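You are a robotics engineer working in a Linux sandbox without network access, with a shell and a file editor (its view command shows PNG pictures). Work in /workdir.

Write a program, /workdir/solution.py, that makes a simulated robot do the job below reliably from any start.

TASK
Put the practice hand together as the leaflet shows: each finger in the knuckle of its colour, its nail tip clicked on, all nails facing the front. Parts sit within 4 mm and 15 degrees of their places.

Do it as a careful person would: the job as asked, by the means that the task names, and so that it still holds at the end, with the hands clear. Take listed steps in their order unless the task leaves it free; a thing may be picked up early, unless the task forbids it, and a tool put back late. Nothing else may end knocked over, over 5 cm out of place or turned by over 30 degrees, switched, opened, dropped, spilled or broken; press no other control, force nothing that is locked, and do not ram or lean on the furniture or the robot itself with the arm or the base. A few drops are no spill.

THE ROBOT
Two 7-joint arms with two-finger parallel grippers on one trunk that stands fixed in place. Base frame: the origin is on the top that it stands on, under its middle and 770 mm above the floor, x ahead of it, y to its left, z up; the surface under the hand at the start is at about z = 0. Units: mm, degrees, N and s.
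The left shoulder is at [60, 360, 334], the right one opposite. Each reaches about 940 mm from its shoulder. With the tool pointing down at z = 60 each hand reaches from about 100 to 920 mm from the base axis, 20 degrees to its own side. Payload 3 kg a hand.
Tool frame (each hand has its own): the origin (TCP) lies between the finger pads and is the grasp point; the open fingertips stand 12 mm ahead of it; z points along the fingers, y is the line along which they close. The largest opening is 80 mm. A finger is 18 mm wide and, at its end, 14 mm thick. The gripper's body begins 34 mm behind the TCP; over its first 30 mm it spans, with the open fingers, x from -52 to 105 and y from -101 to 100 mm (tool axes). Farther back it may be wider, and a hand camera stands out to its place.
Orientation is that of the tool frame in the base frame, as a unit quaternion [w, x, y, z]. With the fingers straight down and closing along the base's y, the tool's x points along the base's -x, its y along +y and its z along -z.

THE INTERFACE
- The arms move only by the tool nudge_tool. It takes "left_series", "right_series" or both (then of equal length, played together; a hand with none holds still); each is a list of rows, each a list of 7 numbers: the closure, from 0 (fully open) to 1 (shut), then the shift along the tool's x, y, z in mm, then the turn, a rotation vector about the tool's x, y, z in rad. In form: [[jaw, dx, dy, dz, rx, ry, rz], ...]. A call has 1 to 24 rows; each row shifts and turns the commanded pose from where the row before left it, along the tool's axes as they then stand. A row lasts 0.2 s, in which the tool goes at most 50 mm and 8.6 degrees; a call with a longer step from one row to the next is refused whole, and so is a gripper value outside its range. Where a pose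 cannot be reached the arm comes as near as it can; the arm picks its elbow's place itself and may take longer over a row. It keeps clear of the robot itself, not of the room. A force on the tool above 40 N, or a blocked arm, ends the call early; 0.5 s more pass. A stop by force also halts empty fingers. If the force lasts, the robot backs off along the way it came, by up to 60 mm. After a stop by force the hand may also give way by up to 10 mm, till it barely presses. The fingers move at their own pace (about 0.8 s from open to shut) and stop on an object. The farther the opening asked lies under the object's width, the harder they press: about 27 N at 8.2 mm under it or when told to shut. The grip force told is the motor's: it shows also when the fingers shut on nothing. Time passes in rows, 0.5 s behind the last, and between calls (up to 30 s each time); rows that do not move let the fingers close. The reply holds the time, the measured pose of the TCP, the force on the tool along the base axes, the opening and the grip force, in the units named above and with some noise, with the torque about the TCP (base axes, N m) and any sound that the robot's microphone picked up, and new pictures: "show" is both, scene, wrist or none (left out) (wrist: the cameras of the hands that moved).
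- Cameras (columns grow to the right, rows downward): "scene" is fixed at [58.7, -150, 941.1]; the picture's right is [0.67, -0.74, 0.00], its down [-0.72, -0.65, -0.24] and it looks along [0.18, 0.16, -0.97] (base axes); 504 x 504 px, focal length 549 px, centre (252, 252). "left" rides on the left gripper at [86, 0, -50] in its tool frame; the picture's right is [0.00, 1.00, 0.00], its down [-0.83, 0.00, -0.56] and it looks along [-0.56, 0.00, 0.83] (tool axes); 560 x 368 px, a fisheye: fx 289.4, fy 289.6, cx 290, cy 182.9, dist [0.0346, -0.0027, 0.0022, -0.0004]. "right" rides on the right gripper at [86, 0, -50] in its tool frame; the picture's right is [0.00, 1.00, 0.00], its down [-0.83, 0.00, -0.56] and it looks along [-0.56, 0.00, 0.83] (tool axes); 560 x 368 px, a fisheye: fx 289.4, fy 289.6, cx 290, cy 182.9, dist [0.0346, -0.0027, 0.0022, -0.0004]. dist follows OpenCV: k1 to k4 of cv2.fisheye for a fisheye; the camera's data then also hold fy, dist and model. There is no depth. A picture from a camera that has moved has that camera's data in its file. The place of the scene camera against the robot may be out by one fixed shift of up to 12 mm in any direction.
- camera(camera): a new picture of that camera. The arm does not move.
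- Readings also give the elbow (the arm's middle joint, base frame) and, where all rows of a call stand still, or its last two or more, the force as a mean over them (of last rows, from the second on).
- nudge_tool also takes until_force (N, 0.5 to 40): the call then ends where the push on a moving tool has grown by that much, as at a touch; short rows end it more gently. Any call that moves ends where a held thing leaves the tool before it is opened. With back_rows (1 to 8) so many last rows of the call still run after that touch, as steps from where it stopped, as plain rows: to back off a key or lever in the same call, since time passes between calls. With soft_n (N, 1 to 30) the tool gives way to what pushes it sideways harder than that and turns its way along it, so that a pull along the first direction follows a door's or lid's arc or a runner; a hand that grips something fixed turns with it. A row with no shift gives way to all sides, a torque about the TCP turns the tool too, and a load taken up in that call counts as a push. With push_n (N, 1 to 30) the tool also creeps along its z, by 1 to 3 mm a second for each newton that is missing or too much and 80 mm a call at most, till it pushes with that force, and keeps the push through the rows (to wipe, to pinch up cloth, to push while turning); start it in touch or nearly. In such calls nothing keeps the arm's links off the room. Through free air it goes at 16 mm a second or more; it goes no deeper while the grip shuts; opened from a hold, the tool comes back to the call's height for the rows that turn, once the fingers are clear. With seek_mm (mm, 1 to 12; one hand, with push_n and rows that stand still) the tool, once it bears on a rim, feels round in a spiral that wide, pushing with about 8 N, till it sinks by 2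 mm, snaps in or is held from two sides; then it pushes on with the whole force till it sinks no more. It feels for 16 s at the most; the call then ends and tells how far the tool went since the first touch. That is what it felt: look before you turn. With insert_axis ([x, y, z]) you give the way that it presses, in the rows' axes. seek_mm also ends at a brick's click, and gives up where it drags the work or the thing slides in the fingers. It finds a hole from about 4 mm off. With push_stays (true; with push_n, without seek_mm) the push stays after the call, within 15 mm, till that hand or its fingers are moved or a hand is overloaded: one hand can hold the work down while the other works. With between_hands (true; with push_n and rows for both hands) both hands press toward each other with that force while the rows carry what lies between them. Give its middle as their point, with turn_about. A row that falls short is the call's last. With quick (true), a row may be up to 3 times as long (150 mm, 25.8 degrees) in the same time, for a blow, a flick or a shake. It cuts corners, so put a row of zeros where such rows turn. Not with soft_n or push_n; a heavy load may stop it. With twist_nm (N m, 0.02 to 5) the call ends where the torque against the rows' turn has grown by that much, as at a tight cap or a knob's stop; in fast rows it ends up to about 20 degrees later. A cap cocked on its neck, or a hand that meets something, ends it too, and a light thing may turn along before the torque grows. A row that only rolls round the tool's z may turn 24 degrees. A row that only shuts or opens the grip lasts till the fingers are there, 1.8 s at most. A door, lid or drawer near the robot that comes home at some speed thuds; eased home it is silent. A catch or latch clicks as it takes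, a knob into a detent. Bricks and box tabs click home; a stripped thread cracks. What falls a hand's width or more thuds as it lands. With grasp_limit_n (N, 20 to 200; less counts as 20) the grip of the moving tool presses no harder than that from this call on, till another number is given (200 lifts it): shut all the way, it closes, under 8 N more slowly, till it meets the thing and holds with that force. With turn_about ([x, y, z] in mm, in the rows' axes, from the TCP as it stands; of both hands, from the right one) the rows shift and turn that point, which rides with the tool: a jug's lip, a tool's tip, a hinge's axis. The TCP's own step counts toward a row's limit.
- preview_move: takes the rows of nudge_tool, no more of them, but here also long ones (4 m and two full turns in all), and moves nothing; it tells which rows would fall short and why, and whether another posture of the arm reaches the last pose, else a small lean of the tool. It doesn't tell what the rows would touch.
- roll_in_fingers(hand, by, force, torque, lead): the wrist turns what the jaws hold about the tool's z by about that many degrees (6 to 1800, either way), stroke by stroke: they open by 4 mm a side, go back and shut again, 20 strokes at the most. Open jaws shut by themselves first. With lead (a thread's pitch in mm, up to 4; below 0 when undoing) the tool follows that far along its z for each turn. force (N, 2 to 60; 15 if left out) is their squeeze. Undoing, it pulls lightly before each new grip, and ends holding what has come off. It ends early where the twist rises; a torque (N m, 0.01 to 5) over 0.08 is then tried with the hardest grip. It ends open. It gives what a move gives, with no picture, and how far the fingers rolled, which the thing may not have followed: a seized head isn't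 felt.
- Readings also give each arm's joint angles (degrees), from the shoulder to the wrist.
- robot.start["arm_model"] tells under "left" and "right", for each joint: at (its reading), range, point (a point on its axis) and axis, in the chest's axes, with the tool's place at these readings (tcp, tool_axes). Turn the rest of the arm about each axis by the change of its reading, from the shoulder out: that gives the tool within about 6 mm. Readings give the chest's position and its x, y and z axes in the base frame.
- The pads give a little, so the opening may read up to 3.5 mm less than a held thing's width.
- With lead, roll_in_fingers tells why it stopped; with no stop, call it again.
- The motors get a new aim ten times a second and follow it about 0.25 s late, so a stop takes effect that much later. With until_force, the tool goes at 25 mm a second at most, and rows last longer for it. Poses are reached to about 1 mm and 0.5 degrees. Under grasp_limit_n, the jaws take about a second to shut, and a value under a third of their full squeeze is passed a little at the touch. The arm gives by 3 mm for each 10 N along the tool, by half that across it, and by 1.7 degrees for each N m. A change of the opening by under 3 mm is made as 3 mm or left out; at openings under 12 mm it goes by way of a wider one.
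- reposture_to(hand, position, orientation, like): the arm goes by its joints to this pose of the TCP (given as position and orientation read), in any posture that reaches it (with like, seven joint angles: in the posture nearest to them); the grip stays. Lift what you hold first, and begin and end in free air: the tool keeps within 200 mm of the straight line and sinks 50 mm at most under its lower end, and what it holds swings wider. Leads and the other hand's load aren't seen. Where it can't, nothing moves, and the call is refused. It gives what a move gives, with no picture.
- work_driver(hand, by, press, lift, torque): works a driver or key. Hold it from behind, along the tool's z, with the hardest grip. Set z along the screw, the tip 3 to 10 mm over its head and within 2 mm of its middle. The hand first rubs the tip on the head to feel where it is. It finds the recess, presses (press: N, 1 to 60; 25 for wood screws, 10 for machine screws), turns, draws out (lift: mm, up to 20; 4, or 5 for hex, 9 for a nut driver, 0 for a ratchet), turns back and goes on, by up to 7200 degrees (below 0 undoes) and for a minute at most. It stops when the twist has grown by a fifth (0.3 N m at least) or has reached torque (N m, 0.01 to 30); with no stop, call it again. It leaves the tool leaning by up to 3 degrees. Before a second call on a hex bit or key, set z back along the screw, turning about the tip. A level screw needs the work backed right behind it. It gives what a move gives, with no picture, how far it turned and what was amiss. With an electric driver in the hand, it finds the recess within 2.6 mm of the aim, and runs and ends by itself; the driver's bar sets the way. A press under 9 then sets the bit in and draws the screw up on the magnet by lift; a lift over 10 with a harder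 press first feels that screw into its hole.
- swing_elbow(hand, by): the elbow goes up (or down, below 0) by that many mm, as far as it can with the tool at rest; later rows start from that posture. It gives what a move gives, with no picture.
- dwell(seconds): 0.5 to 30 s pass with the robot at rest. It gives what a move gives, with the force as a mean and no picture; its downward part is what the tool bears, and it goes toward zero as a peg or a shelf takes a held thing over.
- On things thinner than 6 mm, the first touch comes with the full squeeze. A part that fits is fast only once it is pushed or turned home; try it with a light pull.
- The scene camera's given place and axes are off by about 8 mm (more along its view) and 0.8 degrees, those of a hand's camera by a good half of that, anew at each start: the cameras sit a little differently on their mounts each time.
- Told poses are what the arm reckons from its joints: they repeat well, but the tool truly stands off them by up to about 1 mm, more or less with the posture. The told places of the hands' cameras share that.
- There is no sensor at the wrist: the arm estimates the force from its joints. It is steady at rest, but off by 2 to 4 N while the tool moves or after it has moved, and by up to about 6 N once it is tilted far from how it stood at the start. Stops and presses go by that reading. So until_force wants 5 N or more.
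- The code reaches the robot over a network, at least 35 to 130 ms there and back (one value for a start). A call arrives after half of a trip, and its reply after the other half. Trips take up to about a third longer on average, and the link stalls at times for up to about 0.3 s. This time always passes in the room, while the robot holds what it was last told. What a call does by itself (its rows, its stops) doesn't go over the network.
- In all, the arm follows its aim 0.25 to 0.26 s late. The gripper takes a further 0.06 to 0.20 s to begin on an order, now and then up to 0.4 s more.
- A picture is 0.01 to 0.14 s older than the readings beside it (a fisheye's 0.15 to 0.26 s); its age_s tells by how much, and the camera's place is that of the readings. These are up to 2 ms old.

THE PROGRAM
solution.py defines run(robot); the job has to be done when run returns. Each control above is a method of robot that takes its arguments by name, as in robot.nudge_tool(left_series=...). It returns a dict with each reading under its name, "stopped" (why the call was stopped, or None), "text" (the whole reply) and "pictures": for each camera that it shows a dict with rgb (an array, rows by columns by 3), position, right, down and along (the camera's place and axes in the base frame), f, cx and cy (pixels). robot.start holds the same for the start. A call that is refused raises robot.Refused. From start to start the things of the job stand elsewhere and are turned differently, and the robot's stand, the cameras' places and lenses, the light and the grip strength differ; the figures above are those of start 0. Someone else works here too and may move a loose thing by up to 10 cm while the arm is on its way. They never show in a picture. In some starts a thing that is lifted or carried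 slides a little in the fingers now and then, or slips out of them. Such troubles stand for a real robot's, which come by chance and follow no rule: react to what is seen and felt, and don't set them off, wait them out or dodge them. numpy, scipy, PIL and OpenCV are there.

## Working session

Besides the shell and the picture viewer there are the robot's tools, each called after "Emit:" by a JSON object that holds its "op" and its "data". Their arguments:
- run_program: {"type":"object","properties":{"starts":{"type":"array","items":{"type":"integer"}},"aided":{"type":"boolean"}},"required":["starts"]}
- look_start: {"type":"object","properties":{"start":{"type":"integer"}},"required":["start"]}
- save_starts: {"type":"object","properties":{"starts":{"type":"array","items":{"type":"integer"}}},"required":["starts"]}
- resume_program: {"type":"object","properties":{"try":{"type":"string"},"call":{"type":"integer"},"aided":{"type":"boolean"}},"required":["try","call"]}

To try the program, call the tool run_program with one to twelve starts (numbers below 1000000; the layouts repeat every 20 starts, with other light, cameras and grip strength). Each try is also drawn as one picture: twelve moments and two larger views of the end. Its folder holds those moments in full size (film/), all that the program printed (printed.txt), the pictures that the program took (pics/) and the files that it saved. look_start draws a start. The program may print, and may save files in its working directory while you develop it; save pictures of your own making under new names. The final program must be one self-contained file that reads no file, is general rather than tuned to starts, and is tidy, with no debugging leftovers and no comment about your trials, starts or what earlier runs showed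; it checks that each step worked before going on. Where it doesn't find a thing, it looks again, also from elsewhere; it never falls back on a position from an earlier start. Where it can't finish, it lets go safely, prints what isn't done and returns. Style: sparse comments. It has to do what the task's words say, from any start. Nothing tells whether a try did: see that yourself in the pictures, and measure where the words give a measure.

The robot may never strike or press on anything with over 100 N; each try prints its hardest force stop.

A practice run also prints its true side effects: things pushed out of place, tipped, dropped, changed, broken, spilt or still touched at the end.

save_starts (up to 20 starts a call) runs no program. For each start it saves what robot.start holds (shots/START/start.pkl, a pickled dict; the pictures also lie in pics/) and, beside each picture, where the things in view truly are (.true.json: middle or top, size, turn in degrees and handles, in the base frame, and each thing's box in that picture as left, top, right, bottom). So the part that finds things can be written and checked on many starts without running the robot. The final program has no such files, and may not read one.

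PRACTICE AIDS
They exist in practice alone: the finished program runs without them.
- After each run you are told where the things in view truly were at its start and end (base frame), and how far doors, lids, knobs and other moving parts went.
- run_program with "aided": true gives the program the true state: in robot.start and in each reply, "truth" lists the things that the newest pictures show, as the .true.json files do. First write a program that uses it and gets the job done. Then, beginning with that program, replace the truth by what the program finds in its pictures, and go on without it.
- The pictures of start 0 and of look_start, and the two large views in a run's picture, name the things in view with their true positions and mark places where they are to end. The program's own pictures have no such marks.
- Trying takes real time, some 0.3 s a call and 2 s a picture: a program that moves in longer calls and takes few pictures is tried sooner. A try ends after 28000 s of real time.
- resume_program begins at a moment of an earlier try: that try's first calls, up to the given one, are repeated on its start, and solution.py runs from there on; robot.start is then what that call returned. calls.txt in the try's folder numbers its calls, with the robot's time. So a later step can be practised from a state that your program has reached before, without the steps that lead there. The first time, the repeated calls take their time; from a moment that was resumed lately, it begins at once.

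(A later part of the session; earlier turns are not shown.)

```bash
cd /workdir && grep -v "^     " runs/018*/log.txt | grep -v "hand#\|shares\|turn " | cut -d' ' -f2,4- | cut -c1-110 | tail -n +6 | head -150
```

```text
t99 fetch middle finger right 0.00 True
t119 fit#1 middle finger 0.82 [-0.    0.39  0.33  0.17  0.28  1.  ]
t124 grip -0.80 [-0.22  0.48 -0.47] [ 0.2 -1.1  0.3]
t128 load#2 middle finger 0.75 [ 0.15 -0.03 -0.1   0.08 -0.28 -0.75]
t131 load#3 middle finger 0.73 [ 0.13 -0.04 -0.23  0.14 -0.4  -1.25]
t133 load#5 middle finger 0.73 [ 0.12 -0.03 -0.24  0.07 -0.49 -0.92]
t136 load#7 middle finger 0.77 [ 0.14 -0.01 -0.2   0.07 -0.4  -0.13]
t137   step [ 0.22  0.   16.82 -0.03  0.13  0.28] [ 0.58 -0.01]
t138   step [ 0.09 -0.13 15.51  0.45 -0.04 -0.28] [0.24 0.66]
t139   step [ 0.13 -0.1  15.52 -0.03  0.13 -0.21] [0.47 0.08]
t140   step [-0.15  0.25 15.41 -0.2  -0.19 -0.05] [-0.17 -0.45]
t141   step [-0.53  0.15 14.31 -0.2  -0.19 -0.05] [-0.57 -0.36]
t145 down [-0.24 -0.23  0.71  0.05  0.37 -0.05] [-0.8  0.6  1.4] False
t149 seated#9 middle finger 0.78 [-0.33 -0.15  0.22 -0.04 -0.36 -0.58]
t150 fetch ring finger right 0.04 True
t163 fit#10 ring finger 0.82 [-0.21  0.04 -0.05  0.05  0.49  0.24]
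t168 grip -0.80 [ 0.83 -0.59 -0.27] [ 0.6 -0.1  1. ]
t173 load#11 ring finger 0.79 [ 0.15  0.   -0.02 -0.23 -0.36 -0.82]
t176 load#12 ring finger 0.78 [ 0.07 -0.    0.29 -0.22 -0.1  -0.7 ]
t181 load#14 ring finger 0.77 [ 0.13 -0.02  0.04 -0.2  -0.36 -0.52]
t184 load#16 ring finger 0.76 [ 0.08  0.01  0.24 -0.21 -0.15 -0.01]
t185   step [ 0.51 -0.36 16.68  0.09 -0.19 -0.11] [0.28 0.4 ]
t186   step [-0.77  0.2  15.73  0.02  0.22 -0.11] [-0.58 -0.24]
t187   step [ 0.42 -0.13 15.59  0.02  0.22 -0.11] [0.6 0.1]
t188   step [ 0.35 -0.07 15.49 -0.21 -0.34  0.39] [-0.03 -0.2 ]
t189   step [-0.06 -0.2  14.24 -0.06  0.14 -0.1 ] [0.05 0.09]
t193 down [ 0.03  0.18  0.44 -0.15  0.06 -0.1 ] [-1.1 -1.5  1.9] False
t197 seated#18 ring finger 0.82 [ 0.29  0.12  0.19 -0.17 -0.81  0.34]
t198 fetch index finger right 0.27 True
t214 fit#19 index finger 0.77 [-0.25  0.24  0.16  0.49  0.63 -2.66]
t219 grip -0.80 [-0.02 -0.11  0.1 ] [-1.3 -0.9  0.1]
t223 load#20 index finger 0.81 [ 0.17  0.03 -0.05 -0.05 -0.56  0.79]
t225 load#21 index finger 0.79 [ 0.21  0.06 -0.14 -0.19 -0.65  1.59]
t230 load#23 index finger 0.79 [ 0.22  0.04 -0.14 -0.16 -0.58  1.54]
t234 load#25 index finger 0.79 [ 0.22  0.07 -0.13 -0.2  -0.56  1.46]
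t235   step [-0.59  0.82 16.99  0.04 -0.01 -0.33] [0.69 0.66]
t236   step [ 0.04 -0.39 15.54  0.06 -0.02  0.08] [-0.29 -0.31]
t237   step [-0.05 -0.36 15.56  0.06 -0.02  0.08] [-0.19 -0.31]
t238   step [ 0.39  0.01 14.61  0.06 -0.02  0.08] [-0.48  0.18]
t239   step [-0.43  0.54 15.04  0.06 -0.02  0.08] [0.47 0.4 ]
t242 down [-0.04  0.04 -0.06 -0.05 -0.08 -0.23] [ 0.9 -1.   1.5] False
t246 seated#27 index finger 0.84 [ 0.23 -0.49 -0.29 -0.22  0.37 -0.69]
t247 fetch little finger right 0.71 True
t265 fit#28 little finger 0.81 [-0.1   0.44 -0.03  0.61  0.24  3.61]
t270 grip -0.50 [0.25 0.07 0.5 ] [ 0.7 -0.3 -0.5]
t274 load#29 little finger 0.78 [ 0.05  0.01  0.21 -0.02  0.18  1.04]
t277 load#30 little finger 0.81 [-0.04  0.02  0.36 -0.02  0.17  1.38]
t282 load#32 little finger 0.78 [0.03 0.   0.21 0.02 0.15 1.43]
t285 load#34 little finger 0.81 [ 0.06  0.06  0.19 -0.06  0.16  1.95]
t286   step [-0.97  0.82 16.56 -0.14 -0.04  0.48] [-1.09 -0.91]
t288   step [ 0.72 -0.91 16.33  0.35  0.2  -0.15] [0.84 1.14]
t288   step [-0.19  0.29 15.22 -0.18 -0.04  0.16] [-0.3  -0.43]
t289   step [-0.35  0.78 14.23  0.25 -0.21 -0.22] [-0.58 -0.58]
t290   step [ 0.59 -0.65 15.15 -0.18  0.45  0.08] [0.89 0.47]
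t294 down [ 0.26 -0.26 -0.37  0.1  -0.04 -0.2 ] [-0.7 -1.   2. ] False
t298 seated#36 little finger 0.77 [-0.13 -0.34 -0.37  0.19  0.33 -1.23]
t299 fetch thumb finger right 1.04 True
t315 fit#37 thumb finger 0.80 [ 0.54 -0.56  0.29 -0.08 -0.23  8.86]
t321 grip -0.40 [-0.15 -0.08  0.13] [-0.5 -0.8 -1.8]
t325 load#38 thumb finger 0.77 [ 0.07 -0.04 -0.07  0.24  0.04  2.12]
t328 load#39 thumb finger 0.74 [ 0.08 -0.   -0.08  0.19  0.04  1.83]
t334 load#41 thumb finger 0.77 [ 0.08  0.   -0.09  0.14  0.06  1.56]
t337 load#43 thumb finger 0.77 [ 0.08 -0.   -0.08  0.1   0.18  1.06]
t339   step [-0.2   0.23 17.28  0.01  0.16  0.2 ] [0.28 0.03]
t340   step [-0.19 -0.34 14.98  0.2  -0.24  0.09] [ 0.04 -0.63]
t340   step [ 0.39  0.31 15.19 -0.21  0.28 -0.1 ] [-0.13  0.61]
t341   step [-0.43 -0.27 15.37  0.2  -0.24  0.09] [ 0.27 -0.73]
t342   step [ 0.11  0.42 15.   -0.05 -0.05 -0.09] [0.25 0.34]
t346 down [ 0.02  0.01 -0.28 -0.05 -0.05 -0.09] [0.6 0.9 0.7] False
t351 seated#45 thumb finger 0.71 [-0.   -0.06 -0.92  0.34  0.94  0.27]
t352 fetch ring nail tip left 0.64 True
t373 fit#46 ring nail tip 0.74 [-0.63  0.03  0.11  0.04  0.03  2.29]
t378 grip 0.20 [ 0.49 -0.12 -0.45] [1.7 0.6 1.3]
t382 load#47 ring nail tip 0.72 [ 0.02  0.63  0.34 -0.   -0.04 -3.16]
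t385 load#48 ring nail tip 0.78 [-0.07  0.51  0.36 -0.04  0.16 -3.47]
t385 finger#50 ring finger 0.82 [-0.31  0.21 -0.01 -0.13 -0.28 -0.64]
t387 load#51 ring nail tip 0.71 [-0.08  0.49  0.38 -0.01  0.2  -3.83]
t387 finger#53 ring finger 0.77 [-0.35  0.4  -0.02 -0.23 -0.31 -0.88]
t391 load#54 ring nail tip 0.77 [-0.08  0.48  0.52 -0.    0.19 -3.89]
t391 finger#56 ring finger 0.78 [-0.29  0.47  0.05 -0.33 -0.29 -1.18]
t392   step [-0.03  0.95 11.06 -0.1  -0.   -0.05] [-0.05  0.98]
t393   step [-0.08 -0.04  9.95 -0.18  0.07  0.03] [0.05 0.01]
t395 down [ 0.64 -1.43  6.8   0.46 -0.08  0.06] [ 0.7 -0.3  2.8] False
t398 load#57 ring nail tip 0.77 [-0.07  0.44  0.53  0.    0.19 -4.12]
t398 finger#59 ring finger 0.81 [-0.53  0.69 -0.02 -0.64 -0.48 -0.35]
t399   step [-0.7   0.07 10.83 -0.14 -0.01 -0.21] [0.68 0.16]
t400   step [ 0.44 -0.3  10.84 -0.06  0.07 -0.21] [-0.45 -0.32]
t401   step [-0.05  0.28  9.28 -0.16 -0.01  0.27] [0.02 0.33]
t402   step [-0.    0.23  9.08  0.18  0.16 -0.04] [-0.06  0.17]
t404 down [ 0.24  0.12  6.59  0.18  0.16 -0.04] [1.  1.3 2. ] False
t407 load#60 ring nail tip 0.77 [-0.1   0.46  0.52 -0.06  0.25 -3.97]
t407 finger#62 ring finger 0.83 [-0.73  0.9  -0.03 -0.79 -0.67 -0.23]
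t408   step [-0.49 -0.28 11.09 -0.23  0.08 -0.03] [ 0.48 -0.17]
t409   step [-0.33  0.02  9.99  0.25 -0.07  0.07] [ 0.35 -0.01]
t410   step [ 0.74 -0.25  9.79 -0.23  0.08  0.05] [-0.74 -0.23]
t411   step [-0.91 -0.01  8.73  0.25 -0.07  0.07] [0.93 0.  ]
t412   step [ 0.72  0.23  8.68 -0.23  0.08  0.05] [-0.76  0.25]
t414 down [ 0.35 -0.14  6.24 -0.07  0.09 -0.02] [0.  0.2 3. ] False
t417 load#63 ring nail tip 0.80 [-0.08  0.41  0.54 -0.07  0.22 -4.46]
t417 finger#65 ring finger 0.80 [ 0.03  0.68 -0.01 -0.6   0.08 -0.16]
t418   step [-0.72 -0.35 11.17  0.34 -0.42 -0.39] [ 0.86 -0.36]
t419   step [ 0.59  0.49 10.29 -0.1   0.29  0.06] [-0.72  0.47]
t420   step [-0.77 -0.19  9.15 -0.1   0.29  0.06] [ 0.69 -0.09]
t421   step [ 0.78  0.44  9.33  0.23 -0.34  0.08] [-0.72  0.33]
t422   step [-0.43 -0.36  8.99 -0.17 -0.27  0.06] [ 0.53 -0.26]
t424 down [ 0.41 -0.26  6.46 -0.1   0.29  0.06] [0.6 0.1 3.5] False
t427 load#66 ring nail tip 0.68 [-0.03  0.3   0.29 -0.06  0.11 -5.62]
t427 finger#68 ring finger 0.74 [-0.13  0.62 -0.   -0.62 -0.1  -0.73]
t428   step [ 0.09  0.47 11.22  0.1  -0.25 -0.06] [-0.09  0.45]
t430   step [-0.06 -0.35 10.2   0.1  -0.25 -0.06] [ 0.14 -0.35]
t430   step [-0.02  0.5   9.48 -0.23  0.39 -0.24] [-0.18  0.56]
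t431   step [ 0.08  0.36  9.51  0.08 -0.25  0.35] [-0.06  0.35]
t432   step [-0.04 -0.76  8.39  0.11 -0.25 -0.14] [ 0.16 -0.77]
t434 down [ 0.34 -0.68  6.4   0.33  0.32 -0.05] [ 1.  -0.1  3. ] False
t437 load#69 ring nail tip 0.66 [-0.03  0.26  0.34 -0.05  0.11 -6.05]
t437 finger#71 ring finger 0.75 [-0.49  0.97  0.01 -0.92 -0.47 -0.09]
t438   step [-0.18 -0.5  10.92  0.04  0.06 -0.07] [ 0.19 -0.49]
t440   step [ 0.09  0.7   9.33  0.04  0.05 -0.15] [-0.2   0.68]
t440   step [ 0.08  0.13  9.64 -0.13 -0.11  0.24] [-0.09  0.17]
t442 down [-0.04 -0.83  6.62 -0.13 -0.11  0.24] [ 0.4 -0.3  2.5] False
t445 load#72 ring nail tip 0.67 [-0.03  0.31  0.35 -0.04  0.15 -5.37]
t445 finger#74 ring finger 0.66 [-0.22  0.77 -0.03 -0.74 -0.15 -0.11]
t447   step [-0.36  0.53 11.64 -0.2   0.06 -0.04] [0.26 0.62]
t448   step [-0.36 -0.28  9.94  0.29 -0.1  -0.09] [ 0.41 -0.32]
t449   step [ 0.69 -0.75  9.14 -0.2   0.06 -0.04] [-0.65 -0.75]
t450   step [ 0.22  0.63  8.89 -0.2   0.06 -0.04] [-0.32  0.66]
t450   step [ 0.22  0.66  8.79  0.21 -0.01 -0.02] [-0.29  0.59]
t452 down [ 0.36 -0.66  6.39  0.29  0.07 -0.09] [1.2 0.5 3. ] False
t456 load#75 ring nail tip 0.65 [-0.02  0.25  0.41 -0.1   0.12 -5.82]
t456 finger#77 ring finger 0.73 [-0.48  0.7   0.01 -0.66 -0.46 -0.33]
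t457   step [-0.04 -0.35 11.33 -0.31 -0.23  0.19] [ 0.11 -0.23]
t458   step [ 0.18  0.35 10.04  0.24  0.03  0.22] [-0.24  0.28]
t459   step [ 0.34  0.33  9.04 -0.23  0.34 -0.29] [-0.49  0.36]
t460   step [-0.11 -0.75 10.02  0.17 -0.38  0.3 ] [ 0.28 -0.76]
t461   step [ 0.31  0.54  8.75  0.35  0.11 -0.34] [-0.41  0.41]
t462 down [ 0.01  0.46  7.01 -0.07  0.34 -0.28] [ 1.7 -0.6  2.8] False
t463 end
```

```bash
cd /workdir; ls src dev; wc -l src/*
```

```text
dev:
base.py
build.sh
cal0.py
dbg.py
e1.py
e13.py
e16.py
e17.py
e2.py
e3.py
e4.py
e5.py
e6.py
e7.py
e8.py
fit0.py
lib.py
mont.py
mount0.pkl
replay.py
show.py
show2.py
t.py
t1.py
t10.py
t11.py
t12.py
t13.py
t14.py
t15.py
t16.py
t17.py
t18.py
t19.py
t2.py
t20.py
t21.py
t22.py
t23.py
t3.py
t30.py
t31.py
t32.py
t33.py
t34.py
t35.py
t36.py
t37.py
t4.py
t5.py
t6.py
t7.py
t8.py
t9.py
truth.py

src:
a_math.py
b_shapes.py
c_vision.py
c_zsearch.py
d_arm.py
e_room.py
f_plan.py
g_survey.py
h_job.py
   71 src/a_math.py
  234 src/b_shapes.py
  264 src/c_vision.py
  156 src/c_zsearch.py
  185 src/d_arm.py
  141 src/e_room.py
  179 src/f_plan.py
  136 src/g_survey.py
  271 src/h_job.py
 1637 total
```

```bash
cd /workdir; cat src/a_math.py src/b_shapes.py src/c_vision.py
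```

```text
import copy
import functools
import itertools
from collections import namedtuple

import cv2
import numpy as np
from scipy.linalg import block_diag
from scipy.spatial import ConvexHull, cKDTree
from scipy.spatial.transform import Rotation

X, Y, Z = np.eye(3)


def unit(v):
    v = np.asarray(v, float)
    return v / np.linalg.norm(v, axis=-1, keepdims=True)


def norm(v):
    return float(np.linalg.norm(v))


def rotation(vector):
    return cv2.Rodrigues(np.asarray(vector, float))[0]


def turns(axis, angles):
    k = np.cross(np.eye(3), axis)
    return np.eye(3) + np.sin(angles)[:, None, None] * k + (1 - np.cos(angles))[:, None, None] * (k @ k)


class Pose:
    """A rigid transform; `a @ b` chains two, `a(points)` moves points."""

    def __init__(self, p=(0, 0, 0), R=np.eye(3)):
        self.p, self.R = np.array(p, float), np.array(R, float)

    def __matmul__(self, other):
        return Pose(self.R @ other.p + self.p, self.R @ other.R)

    def __call__(self, points):
        return np.asarray(points, float) @ self.R.T + self.p

    @property
    def inv(self):
        return Pose(-self.R.T @ self.p, self.R.T)

    @property
    def rotvec(self):
        return Rotation.from_matrix(self.R).as_rotvec()

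    @property
    def angle(self):
        return np.degrees(np.arccos(np.clip((np.trace(self.R) - 1) / 2, -1, 1)))

    def nudged(self, step):
        return self @ Pose(step[:3], rotation(step[3:]))

    def step_to(self, other):
        d = self.inv @ other
        return np.r_[d.p, d.rotvec]


def shift(x=0, y=0, z=0):
    return Pose((x, y, z))


def turn(axis, degrees):
    return Pose(R=rotation(np.radians(degrees) * axis))


# Shapes. A part's z runs from its foot to its top and its nail faces -y.

WOOD, SKIN, WHITE, DARK, RED, YELLOW, GREEN, BLUE, PURPLE, OTHER = range(10)
Digit = namedtuple("Digit", "name colour radius length tip_radius knuckle_radius x z fan")
DIGITS = [
    Digit("middle", GREEN, 9.2, 57.0, 8.75, 10.35, -11.0, 131.0, 0),
    Digit("ring", BLUE, 8.8, 51.0, 8.35, 9.95, 14.0, 128.0, 6),
    Digit("index", YELLOW, 9.0, 47.0, 8.6, 10.2, -35.8, 127.0, -8),
    Digit("little", PURPLE, 8.2, 35.0, 7.8, 9.4, 38.0, 119.0, 14),
    Digit("thumb", RED, 10.1, 25.0, 9.5, 11.3, -63.6, 90.0, -33),
]
ROOT_PEG, TOP_PEG, TIP_BODY, HAND_BASE = 13.9, 8.1, 27.3, 14.0
SIDES = unit([v for v in itertools.product(range(-3, 4), repeat=3) if max(map(abs, v)) == 3])


def box(x, y, z):
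    return np.array(list(itertools.product(x, y, z)), float)


def lathe(profile, sides=24):
    a = np.arange(sides) * 2 * np.pi / sides
    grow = 2 / (1 + np.cos(np.pi / sides))
    return np.array([(grow * r * np.cos(b), grow * r * np.sin(b), z) for z, r in profile for b in a])


def end_face(label, z, place=Pose()):
    return Piece(label, place(box((-99, 99), (-99, 99), (z - 0.01, z + 0.01))))


def bounding_sphere(points):
    centre = (points.max(0) + points.min(0)) / 2
    return centre, np.linalg.norm(points - centre, axis=1).max()


def keyed(radius, heights):
    """A prism with a flat at the back: the shape of pegs and sockets."""
    return np.array([(radius * np.cos(a), radius * np.sin(a), z)
                     for a in np.radians(range(150, 391, 40)) for z in heights])


class Piece:
    """A convex solid of one material. Marks are solids that paint the surface within them."""

    def __init__(self, label, corners, marks=(), exact=True, faceted=False):
        self.hull = ConvexHull(corners)
        self.label, self.marks, self.exact, self.faceted = label, marks, exact, faceted
        self.corners = self.hull.points[self.hull.vertices]
        planes = self.hull.equations
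        self.planes = planes[np.unique(planes.round(4), axis=0, return_index=True)[1]].astype(np.float32)
        self.centre, self.radius = bounding_sphere(self.corners)

    def gap(self, points):
        return (points.astype(np.float32) @ self.planes[:, :3].T + self.planes[:, 3]).max(1)

    def paint(self, points):
        """For each point the number of the mark on it, 0 for none."""
        found = np.zeros(len(points), int)
        for number, mark in enumerate(self.marks, 1):
            found[mark.gap(points) < 0] = number
        return found

    def patch(self, points):
        """For each point the number of the facet or mark that it lies on."""
        return (points @ self.planes[:, :3].T + self.planes[:, 3]).argmax(1) if self.faceted else self.paint(points)

    def hit(self, origin, rays):
        """The distance along each ray to the piece, inf for a miss."""
        distance = np.full(len(rays), np.inf)
        c = self.centre - origin
        near = np.flatnonzero(c @ c - (rays @ c) ** 2 < self.radius ** 2)
        inside = -(self.planes[:, :3] @ origin + self.planes[:, 3]).astype(np.float32)
        if len(near) and (inside < 0).any():
            inverse = self.planes[:, :3] / (inside[:, None] + 1e-9) @ rays[near].astype(np.float32).T
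            enter, leave = inverse[inside < 0].min(0), inverse[inside >= 0].max(0)
            ok = (enter > 0) & (enter > leave)
            distance[near[ok]] = 1 / enter[ok]
        return distance

    def sample(self, spacing):
        """Points spread evenly over the surface, with their normals and labels."""
        tri = self.hull.points[self.hull.simplices]
        area = np.linalg.norm(np.cross(tri[:, 1] - tri[:, 0], tri[:, 2] - tri[:, 0]), axis=1) / 2
        k = np.arange(int(area.sum() / spacing ** 2)) + 0.5
        face = np.searchsorted(np.cumsum(area), k * spacing ** 2)
        u, v = np.sqrt(k * 0.7548777 % 1), k * 0.5698403 % 1
        points = np.einsum("nk,nkj->nj", np.c_[1 - u, u * v, u - u * v], tri[face])
        labels = np.array([piece.label for piece in (self, *self.marks)])
        return points, self.hull.equations[face, :3], labels[self.paint(points)]


class Shape:
    def __init__(self, pieces, spacing):
        self.pieces, self.spacing = pieces, spacing
        self.corners = np.vstack([p.corners for p in pieces])
        self.centre, self.radius = bounding_sphere(self.corners)
        points, normals, labels = map(np.concatenate, zip(*(p.sample(spacing) for p in pieces)))
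        outside = self.gap(points + 0.1 * normals) > 0
        self.points, self.normals, self.labels = points[outside], normals[outside], labels[outside]
        self.probes = np.vstack([self.points] + [p.corners[::1 + len(p.corners) // 40] for p in pieces])

    def gap(self, points):
        return np.min([p.gap(points) for p in self.pieces], axis=0)

    def tree(self):
        return cKDTree(self.probes)

    def shown(self):
        """The area that each surface point shows from each of the SIDES."""
        areas = []
        for side in SIDES:
            eye = self.centre + (150 + 2 * self.radius) * side
            rays, distance = unit(self.points - eye), np.linalg.norm(self.points - eye, axis=1)
            seen = np.min([p.hit(eye, rays) for p in self.pieces], axis=0) > distance - 0.5
            areas.append(seen * np.maximum(0, -(rays * self.normals).sum(1)) * self.spacing ** 2)
        return np.array(areas, np.float32)


class Thing:
    def __init__(self, name, shape, pose=None):
        self.name, self.shape, self.pose = name, shape, pose

    def at(self, pose):
        other = copy.copy(self)
        other.pose = pose
        return other

    def portion(self, first, end):
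        return Thing(self.name, Shape(self.shape.pieces[first:end], 4), self.pose)

    @property
    def centre(self):
        return self.pose(self.shape.centre)

    def gap(self, other, limit=40.0):
        """The free distance to another thing, as far as it is under the limit."""
        if norm(self.centre - other.centre) > self.shape.radius + other.shape.radius + limit:
            return limit
        for a, b in ((self, other), (other, self)):
            points = (a.pose.inv @ b.pose)(b.shape.probes)
            low, high = a.shape.corners.min(0) - limit, a.shape.corners.max(0) + limit
            points = points[((points > low) & (points < high)).all(1)]
            if len(points):
                limit = min(limit, float(a.shape.gap(points).min()))
        return limit


class Part(Thing):
    """A finger or a nail tip."""

    def __init__(self, digit, is_tip):
        shape = tip_shape(digit) if is_tip else finger_shape(digit)
        super().__init__(digit.name + (" nail tip" if is_tip else " finger"), shape)
        self.digit, self.is_tip = digit, is_tip
        self.radius = digit.tip_radius if is_tip else digit.radius
        self.length = TIP_BODY if is_tip else digit.length
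        self.deep_hold, self.top_hold = 17 if is_tip else digit.length - 6, max(24.5, self.length - 4)
        self.travel = TOP_PEG if is_tip else ROOT_PEG
        self.seat = knuckle(digit) @ shift(z=digit.length if is_tip else 0)
        self.seated = False

    @property
    def standing(self):
        return self.pose.R[2, 2] > 0.7


def knuckle(digit):
    return shift(digit.x, 0, digit.z) @ turn(Y, digit.fan)


def finger_shape(digit):
    r, length = digit.radius, digit.length
    body = lathe([(0, r - 1), (1, r + 0.2), (0.55 * length, r + 0.4), (length - 1.1, r - 0.4), (length, r - 1.5)])
    return Shape([
        Piece(SKIN, body),
        Piece(digit.colour, lathe([(1.4, r + 0.32), (5.3, r + 0.32)])),
        Piece(WHITE, keyed(4.45, (length, length + TOP_PEG)), faceted=True),
        Piece(WHITE, keyed(5.8, (-ROOT_PEG, 0)), faceted=True),
    ], 2.5)


def tip_shape(digit):
    r, k = digit.tip_radius, digit.tip_radius / 8.5
    sections = [(9, 3.7, 0.7, -0.1), (11, 6.85, 0.9, 2), (18, 7.6, 0.9, 3.1), (26, 7.4, 0.9, 3),
                (33, 5.55, 0.8, 1.4), (36.3, 2.85, 0.5, 0.7), (38.2, 0.8, 0.1, 0.2)]
    nail = [(half * k * s, -r - ridge + (ridge + edge * k) * s * s, z)
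            for z, half, ridge, edge in sections for s in np.linspace(-1, 1, 7)]
    body = lathe([(0, r + 0.15), (14, r + 0.26), (22, r - 0.47 * k), (TIP_BODY, r - 3.3 * k)])
    hole = Piece(DARK, keyed(4.7, (-1, 0.1)))
    return Shape([Piece(SKIN, body, [hole, end_face(SKIN, TIP_BODY)]), Piece(digit.colour, nail)], 2.5)


def hand_shape():
    def palm(rings):
        return Piece(SKIN, np.vstack([lathe([(z, 1)]) * (a, b, 1) for z, a, b in rings]), exact=False)

    pieces = [Piece(DARK, box((-75, 75), (-55, 55), (0, HAND_BASE)), exact=False),
              palm([(HAND_BASE, 31, 20), (36, 30, 18)]),
              palm([(36, 30, 18), (62, 44, 17), (88, 47, 15), (98, 44, 13)])]
    for digit in DIGITS:
        place, r = knuckle(digit), digit.knuckle_radius
        hole = Piece(DARK, place(keyed(5.92, (-0.1, 1))))
        pieces.append(Piece(SKIN, place(lathe([(-32, r), (-8, r)])), exact=False))
        pieces.append(Piece(SKIN, place(lathe([(-8, r), (0, r)])), [end_face(SKIN, 0, place), hole]))
        pieces.append(Piece(digit.colour, place(lathe([(-4.75, r + 0.18), (-0.85, r + 0.18)]))))
    return Shape(pieces, 4)


def plate_shape(height):
    return Shape([Piece(DARK, box((-85, 85), (-65, 65), (0, height)), [end_face(DARK, height)])], 8)


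def leaflet_shape():
    side = [(0, 0), (134, 265), (193, 0)]
    dark_print = Piece(DARK, box((42, 182), (0, 60), (13, 108)))
    return Shape([Piece(OTHER, [(x, y, z) for x in (-210, 210) for y, z in side], [dark_print])], 15)


@functools.lru_cache(None)
def gripper_shape(opening):
    half = opening / 2
    pieces = [Piece(OTHER, np.vstack([box((-x, x), (-y, y), (z,)) for x, y, z in
                                    ((14, 98, -33), (25, 103, -70), (32, 103, -112))])),
              Piece(OTHER, box((-53, -25), (-19, 19), (-86, -44)))]
    camera = [(73, -59), (90, -46), (112, -74), (93, -90), (25, -102), (25, -85)]
    pieces.append(Piece(OTHER, [(x, y, z) for x, z in camera for y in (-15, 15)]))
    for s in (-1, 1):
        pieces.append(Piece(OTHER, box((-9.5, 9.5), (s * half, s * (half + 14.5)), (-8.5, 11.5))))
        pieces.append(Piece(OTHER, np.vstack([box((-10, 10), (s * (half + 8), s * (half + 16)), (-7,)),
                                            box((-12, 12), (s * (half + 13), s * (half + 29)), (-34, -24))])))
    return Shape(pieces, 8)



# Pictures, and fitting shapes to their edges.

OPPONENT = np.array([[0.5, 0.5, 0.5], [1.8, -1.8, 0], [0.8, 0.8, -1.6]], np.float32)
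Outline = namedtuple("Outline", "pixels normals points")

# Colours as pinkness, warmth and lightness against the table's wood: label, mean, spread.
TONES = [
    (WOOD, (0.03, 0.09, -0.25), (0.05, 0.09, 0.22)), (WOOD, (-0.02, 0, 0), (0.04, 0.08, 0.12)),
    (WOOD, (0.08, -0.05, -0.05), (0.035, 0.08, 0.16)),
    (WOOD, (0.06, -0.22, 0.12), (0.04, 0.1, 0.13)), (SKIN, (0.21, -0.14, -0.44), (0.05, 0.12, 0.28)),
    (SKIN, (0.17, -0.22, -0.08), (0.04, 0.07, 0.15)), (SKIN, (0.15, -0.37, 0.22), (0.04, 0.08, 0.13)),
    (WHITE, (0.15, -0.53, 0.08), (0.04, 0.07, 0.2)), (WHITE, (0.13, -0.64, 0.44), (0.04, 0.08, 0.15)),
    (DARK, (0.2, -0.54, -1.2), (0.08, 0.22, 0.35)), (DARK, (0.17, -0.77, -0.64), (0.05, 0.1, 0.18)),
    (RED, (1.4, 0.85, -1.2), (0.45, 0.3, 0.4)), (RED, (0.6, 0.2, -0.65), (0.2, 0.24, 0.45)),
    (YELLOW, (-1.1, 1, -0.6), (0.3, 0.3, 0.3)), (YELLOW, (-0.4, 0.2, -0.35), (0.2, 0.24, 0.35)),
    (GREEN, (-1, -0.4, -1), (0.5, 0.25, 0.35)), (GREEN, (-0.3, -0.35, -0.5), (0.2, 0.15, 0.4)),
    (BLUE, (0.85, -1.6, -1.1), (0.22, 0.45, 0.35)), (BLUE, (0.52, -0.85, -0.6), (0.14, 0.2, 0.45)),
    (PURPLE, (1.6, -0.8, -1), (0.5, 0.18, 0.35)), (PURPLE, (0.75, -0.52, -0.6), (0.22, 0.14, 0.45)),
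]
TONE_LOW, TONE_STEP, TONE_CELLS = np.array([-1.2, -1.8, -1.8]), np.array([0.02, 0.04, 0.1]), (140, 72, 26)


@functools.lru_cache(None)
def chances():
    """For each label, how likely a pixel in each cell of colour belongs to it."""
    cells = (TONE_LOW + TONE_STEP * np.indices(TONE_CELLS).reshape(3, -1).T).astype(np.float32)
    table = np.zeros((OTHER + 1, len(cells)), np.float32)
    for label, mean, spread in TONES:
        table[label] += (1 + (((cells - mean) / spread) ** 2).sum(1) / 8) ** -5.5 / np.prod(spread)
    table /= table.sum(0)
    table[OTHER] = 1 - table[WOOD]
    table[SKIN] += 0.7 * table[WHITE]
    return table


def picture_axes(picture):
    return Rotation.from_matrix(np.array([picture["right"], picture["down"], picture["along"]]).T).as_matrix()


class Camera:
    """A wrist camera; its pose is its place on the gripper."""

    def __init__(self, picture, tool):
        self.pose = self.told = tool.inv @ Pose(picture["position"], picture_axes(picture))
        self.size = np.array(picture["rgb"].shape[1::-1])
        self.focal = np.array([picture["f"], picture["fy"]], np.float32)
        self.centre = np.array([picture["cx"], picture["cy"]], np.float32)
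        self.lens = np.array([*picture["dist"][::-1], 1], np.float32)
        self.wood = []

    def bent(self, angle):
        return angle * np.polyval(self.lens, angle * angle)

    def pixels(self, x, y, z):
        r = np.sqrt(x * x + y * y) + 1e-6
        scale = self.bent(np.minimum(np.arctan2(r, z), 1.6)) / r
        return x * scale * self.focal[0] + self.centre[0], y * scale * self.focal[1] + self.centre[1]

    def cells(self, rgb):
        """The colour cell of each pixel."""
        r, g, b = np.log(cv2.GaussianBlur(rgb.astype(np.float32), (0, 0), 0.6) + 12).transpose(2, 0, 1)
        tones = np.stack([r + b - 2 * g, r - b, (r + g + b) / 3], -1)
        some = tones[::4, ::4].reshape(-1, 3)
        wood = some[(some[:, 1] > 0.35) & (some[:, 0] < 0)]
        usual = np.median(wood if len(wood) > len(some) / 10 else some, axis=0)
        if len(wood) > len(some) / 4:
            self.wood.append(usual[:2].copy())
        if self.wood:
            usual[:2] = np.median(self.wood, axis=0)
        index = np.rint((tones - usual - TONE_LOW) / TONE_STEP).astype(int)
        return np.ravel_multi_index(index.transpose(2, 0, 1), TONE_CELLS, mode="clip").astype(np.int32)

    def rays(self, pixels):
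        flat, angles = (pixels - self.centre) / self.focal, np.linspace(0, 1.6, 400)
        r = np.linalg.norm(flat, axis=1) + 1e-9
        angle = np.interp(r, self.bent(angles), angles)
        return np.c_[flat * (np.sin(angle) / r)[:, None], np.cos(angle)]


class View:
    """A picture; its pose is that of the tool which took it."""

    def __init__(self, picture, arm):
        self.camera, self.rgb = arm.camera, picture["rgb"]
        self.cells = self.camera.cells(self.rgb)
        self.pose = self.told = Pose(arm.pose.p, picture_axes(picture) @ arm.camera.told.R.T)
        self.carried = arm.tools(self.pose)
        self.contrast = self.rgb.astype(np.float32) @ OPPONENT.T

    @property
    def eye(self):
        return self.pose @ self.camera.pose

    def project(self, points):
        return np.stack(self.camera.pixels(*self.eye.inv(points).T), -1)

    def rays(self, pixels):
        return self.camera.rays(pixels) @ self.eye.R.T

    def cast(self, pieces, pixels):
        """For each pixel the nearest of the placed pieces (-1 for none), the mark on it and its distance."""
        eye, rays = self.eye.p, self.rays(pixels)
        first, mark, depth = np.full(len(rays), -1), np.zeros(len(rays), int), np.full(len(rays), 5000.0)
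        for i, (piece, pose) in enumerate(pieces):
            origin, local = (eye - pose.p) @ pose.R, rays @ pose.R
            distance = piece.hit(origin, local)
            nearer = np.flatnonzero(distance < depth)
            first[nearer], depth[nearer] = i, distance[nearer]
            mark[nearer] = piece.patch(origin + local[nearer] * distance[nearer, None])
        return first, mark, depth

    def in_the_way(self, thing, others):
        """The pieces of other things that may hide some of a thing."""
        eye = self.eye.p
        axis, distance = unit(thing.centre - eye), norm(thing.centre - eye)
        found = []
        for other in [*others, *(t for t in self.carried if t.name != thing.name)]:
            for piece in other.shape.pieces:
                offset = other.pose(piece.centre) - eye
                along = offset @ axis
                reach = piece.radius + 1.3 * thing.shape.radius * max(0, along + piece.radius) / distance
                if along - piece.radius < distance + thing.shape.radius and norm(offset - along * axis) < reach:
                    found.append((piece, other.pose))
        return found

    def outline(self, thing, others):
        """The edges that a thing should show: their pixels, their normals and their points on the thing."""
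        pieces = [(piece, thing.pose) for piece in thing.shape.pieces]
        exact = np.array([piece.exact for piece, _ in pieces])
        corners = self.project(thing.pose(np.vstack([piece.corners for piece, _ in pieces if piece.exact])))
        low, high = np.maximum(corners.min(0) - 4, 6), np.minimum(corners.max(0) + 4, self.camera.size - 6)
        if (high - low < 8).any():
            return None
        pieces += self.in_the_way(thing, others)
        exact = np.r_[exact, np.zeros(len(pieces) + 1 - len(exact), bool)]

        def regions(pixels):
            first, mark, depth = self.cast(pieces, pixels)
            return np.where(exact[first], 1 + 16 * first + mark, 0), depth - 1.5 * ~exact[first]

        step = np.clip(np.sqrt(np.prod(high - low)) / 70, 1.2, 3)
        grid = np.stack(np.meshgrid(*(np.arange(a, b, step) for a, b in zip(low, high))), -1)
        region = regions(grid.reshape(-1, 2))[0].reshape(grid.shape[:2])
        across, down = region[:, 1:] != region[:, :-1], region[1:] != region[:-1]
        a, b = np.r_[grid[:, :-1][across], grid[:-1][down]], np.r_[grid[:, 1:][across], grid[1:][down]]
        if len(a) < 10:
            return None
        region_a = np.r_[region[:, :-1][across], region[:-1][down]]
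        for _ in range(4):
            middle = (a + b) / 2
            same = (regions(middle)[0] == region_a)[:, None]
            a, b = np.where(same, middle, a), np.where(same, b, middle)
        sides, depths = (found.reshape(2, -1) for found in regions(np.r_[a, b]))
        pixels = (a + b) / 2
        keys = np.c_[pixels, 100 * np.sort(sides.T)]
        spacing, near = cKDTree(keys).query(keys, 5)
        local = pixels[near] - pixels[near].mean(1, keepdims=True)
        spread, axes = np.linalg.eigh(local.transpose(0, 2, 1) @ local)
        keep = (spread[:, 0] < 0.03 * spread[:, 1]) & (spacing[:, -1] < 4 * step)
        keep &= np.choose(depths.argmin(0), sides) > 0
        points = self.eye.p + self.rays(pixels) * depths.min(0)[:, None]
        return Outline(pixels[keep], axes[keep, :, 0], thing.pose.inv(points[keep])) if keep.any() else None

    def slopes(self, pixels, normals, reach):
        """The contrast across each edge at half-pixel steps within reach."""
        steps = np.arange(-reach - 1, reach + 1.1, 0.5)
        line = pixels[:, None] + normals[:, None] * steps[:, None]
        along = (normals[:, ::-1] * (1, -1))[:, None]
        profile = sum(cv2.remap(self.contrast, (line + k * along).astype(np.float32), None, cv2.INTER_CUBIC)
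                      for k in (-1, 0, 1)) / 3
        return np.linalg.norm(profile[:, 4:] - profile[:, :-4], axis=-1)

    def edges(self, pixels, normals, reach):
        """How far along each normal the picture has its edge, and how much that edge counts."""
        slopes = self.slopes(pixels, normals, reach)
        peak = slopes[:, 1:-1].argmax(1) + 1
        before, top, after = np.take_along_axis(slopes, peak[:, None] + (-1, 0, 1), 1).T
        offset = (peak + 0.5 * (before - after) / np.minimum(before - 2 * top + after, -1e-6)) / 2 - reach
        weight = (top >= np.maximum(before, after)) * np.clip((top - 8) / 30, 0, 1)
        return np.where(weight > 0, offset, 0), weight


def leeway(shifts, degrees, frame=Pose()):
    """How firmly a guessed pose holds, given how far it may be off along and about the axes of a frame on it."""
    spread = np.r_[np.broadcast_to(shifts, 3), np.radians(np.broadcast_to(degrees, 3))]
    change = np.kron(np.eye(2), frame.R.T)
    change[:3, 3:] = frame.R.T @ np.cross(frame.p, np.eye(3))
    return change.T @ np.diag(spread ** -2.0) @ change


def refine(free, views, others, reaches):
    """Fits poses to the edges in the views, searching as many pixels far as each of the reaches says.

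    `free` maps things, cameras and views to their leeway. Returns the share of the edges that were met.
    """
    things = [item for item in free if isinstance(item, Thing)]
    anchors = [getattr(item, "told", item.pose) for item in free]
    firmness = block_diag(*free.values())
    met = 0.0
    for reach in reaches:
        rows, offsets, weights = [], [], []
        for view, thing in itertools.product(views, things):
            outline = view.outline(thing, [t for t in (*things, *others) if t is not thing])
            if outline is None:
                continue
            points = thing.pose(outline.points)
            slope = np.stack([((view.project(points + 0.2 * axis) - view.project(points - 0.2 * axis))
                               * outline.normals).sum(1) / 0.4 for axis in (X, Y, Z)], 1)
            moved = {thing: (1, thing.pose), view.camera: (-1, view.eye), view: (-1, view.pose)}
            row = np.zeros((len(points), len(free), 6))
            for i, item in enumerate(free):
                if item in moved:
                    sign, frame = moved[item]
                    row[:, i] = sign * np.c_[slope @ frame.R, np.cross(points - frame.p, slope) @ frame.R]
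            offset, weight = view.edges(outline.pixels, outline.normals, reach)
            rows.append(row.reshape(len(points), -1)), offsets.append(offset), weights.append(weight)
        if not rows:
            return 0.0
        rows, offsets, weights = map(np.concatenate, (rows, offsets, weights))
        pull = firmness @ np.concatenate([item.pose.step_to(anchor) for item, anchor in zip(free, anchors)])
        step = np.zeros(rows.shape[1])
        for scale in np.geomspace(reach, max(reach / 5, 0.6), 6):
            weighted = rows.T * (weights / 4 / (1 + ((offsets - rows @ step) / scale) ** 2) ** 2)
            step = np.linalg.solve(weighted @ rows + firmness, weighted @ offsets + pull)
        for item, change in zip(free, step.reshape(-1, 6)):
            item.pose = item.pose.nudged(change)
        met = np.mean((weights > 0) * np.exp(-(offsets - rows @ step) ** 2))
    return met


def refine_best(guesses, free, views, others, reaches):
    """Refines from each guess, a dict of poses, and keeps the result that meets most edges."""
    before, results = {item: item.pose for item in free}, []
    for guess in guesses:
        for item, pose in {**before, **guess}.items():
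            item.pose = pose
        results.append((refine(free, views, others, reaches), {item: item.pose for item in free}))
    met, poses = max(results, key=lambda result: result[0])
    for item, pose in poses.items():
        item.pose = pose
    return met


def read_turn(finger, spread, views, others):
    """Fits a finger of unknown turn: first its body, then its keyed top peg. Tells how distinct the turn is."""
    def contrast(pose):
        outlines = [(view, view.outline(peg.at(pose), others)) for view in views]
        slopes = [view.slopes(o.pixels, o.normals, 1)[:, 2] for view, o in outlines if o]
        return np.log(8 + np.concatenate(slopes)).mean() if slopes else 0

    body, peg = finger.portion(0, 2), finger.portion(2, 3)
    for reach in (6, 3, 2):
        refine({body: spread}, views, [*others, finger.portion(2, 4).at(body.pose)], [reach])
    found = []
    for pose in sorted((body.pose @ turn(Z, a) for a in range(0, 360, 15)), key=contrast, reverse=True):
        if len(found) < 3 and all((pose.inv @ other).angle > 40 for other in found):
            peg.pose = pose
            refine({peg: leeway((0.5, 0.5, 0.3), (0.1, 0.1, 15))}, views, others, (2, 2, 1.5, 1.5))
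            found.append(peg.pose)
    best, second = sorted(found, key=contrast, reverse=True)[:2]
    finger.pose = Pose(body.pose.p, best.R)
    return contrast(best) - contrast(second)
```

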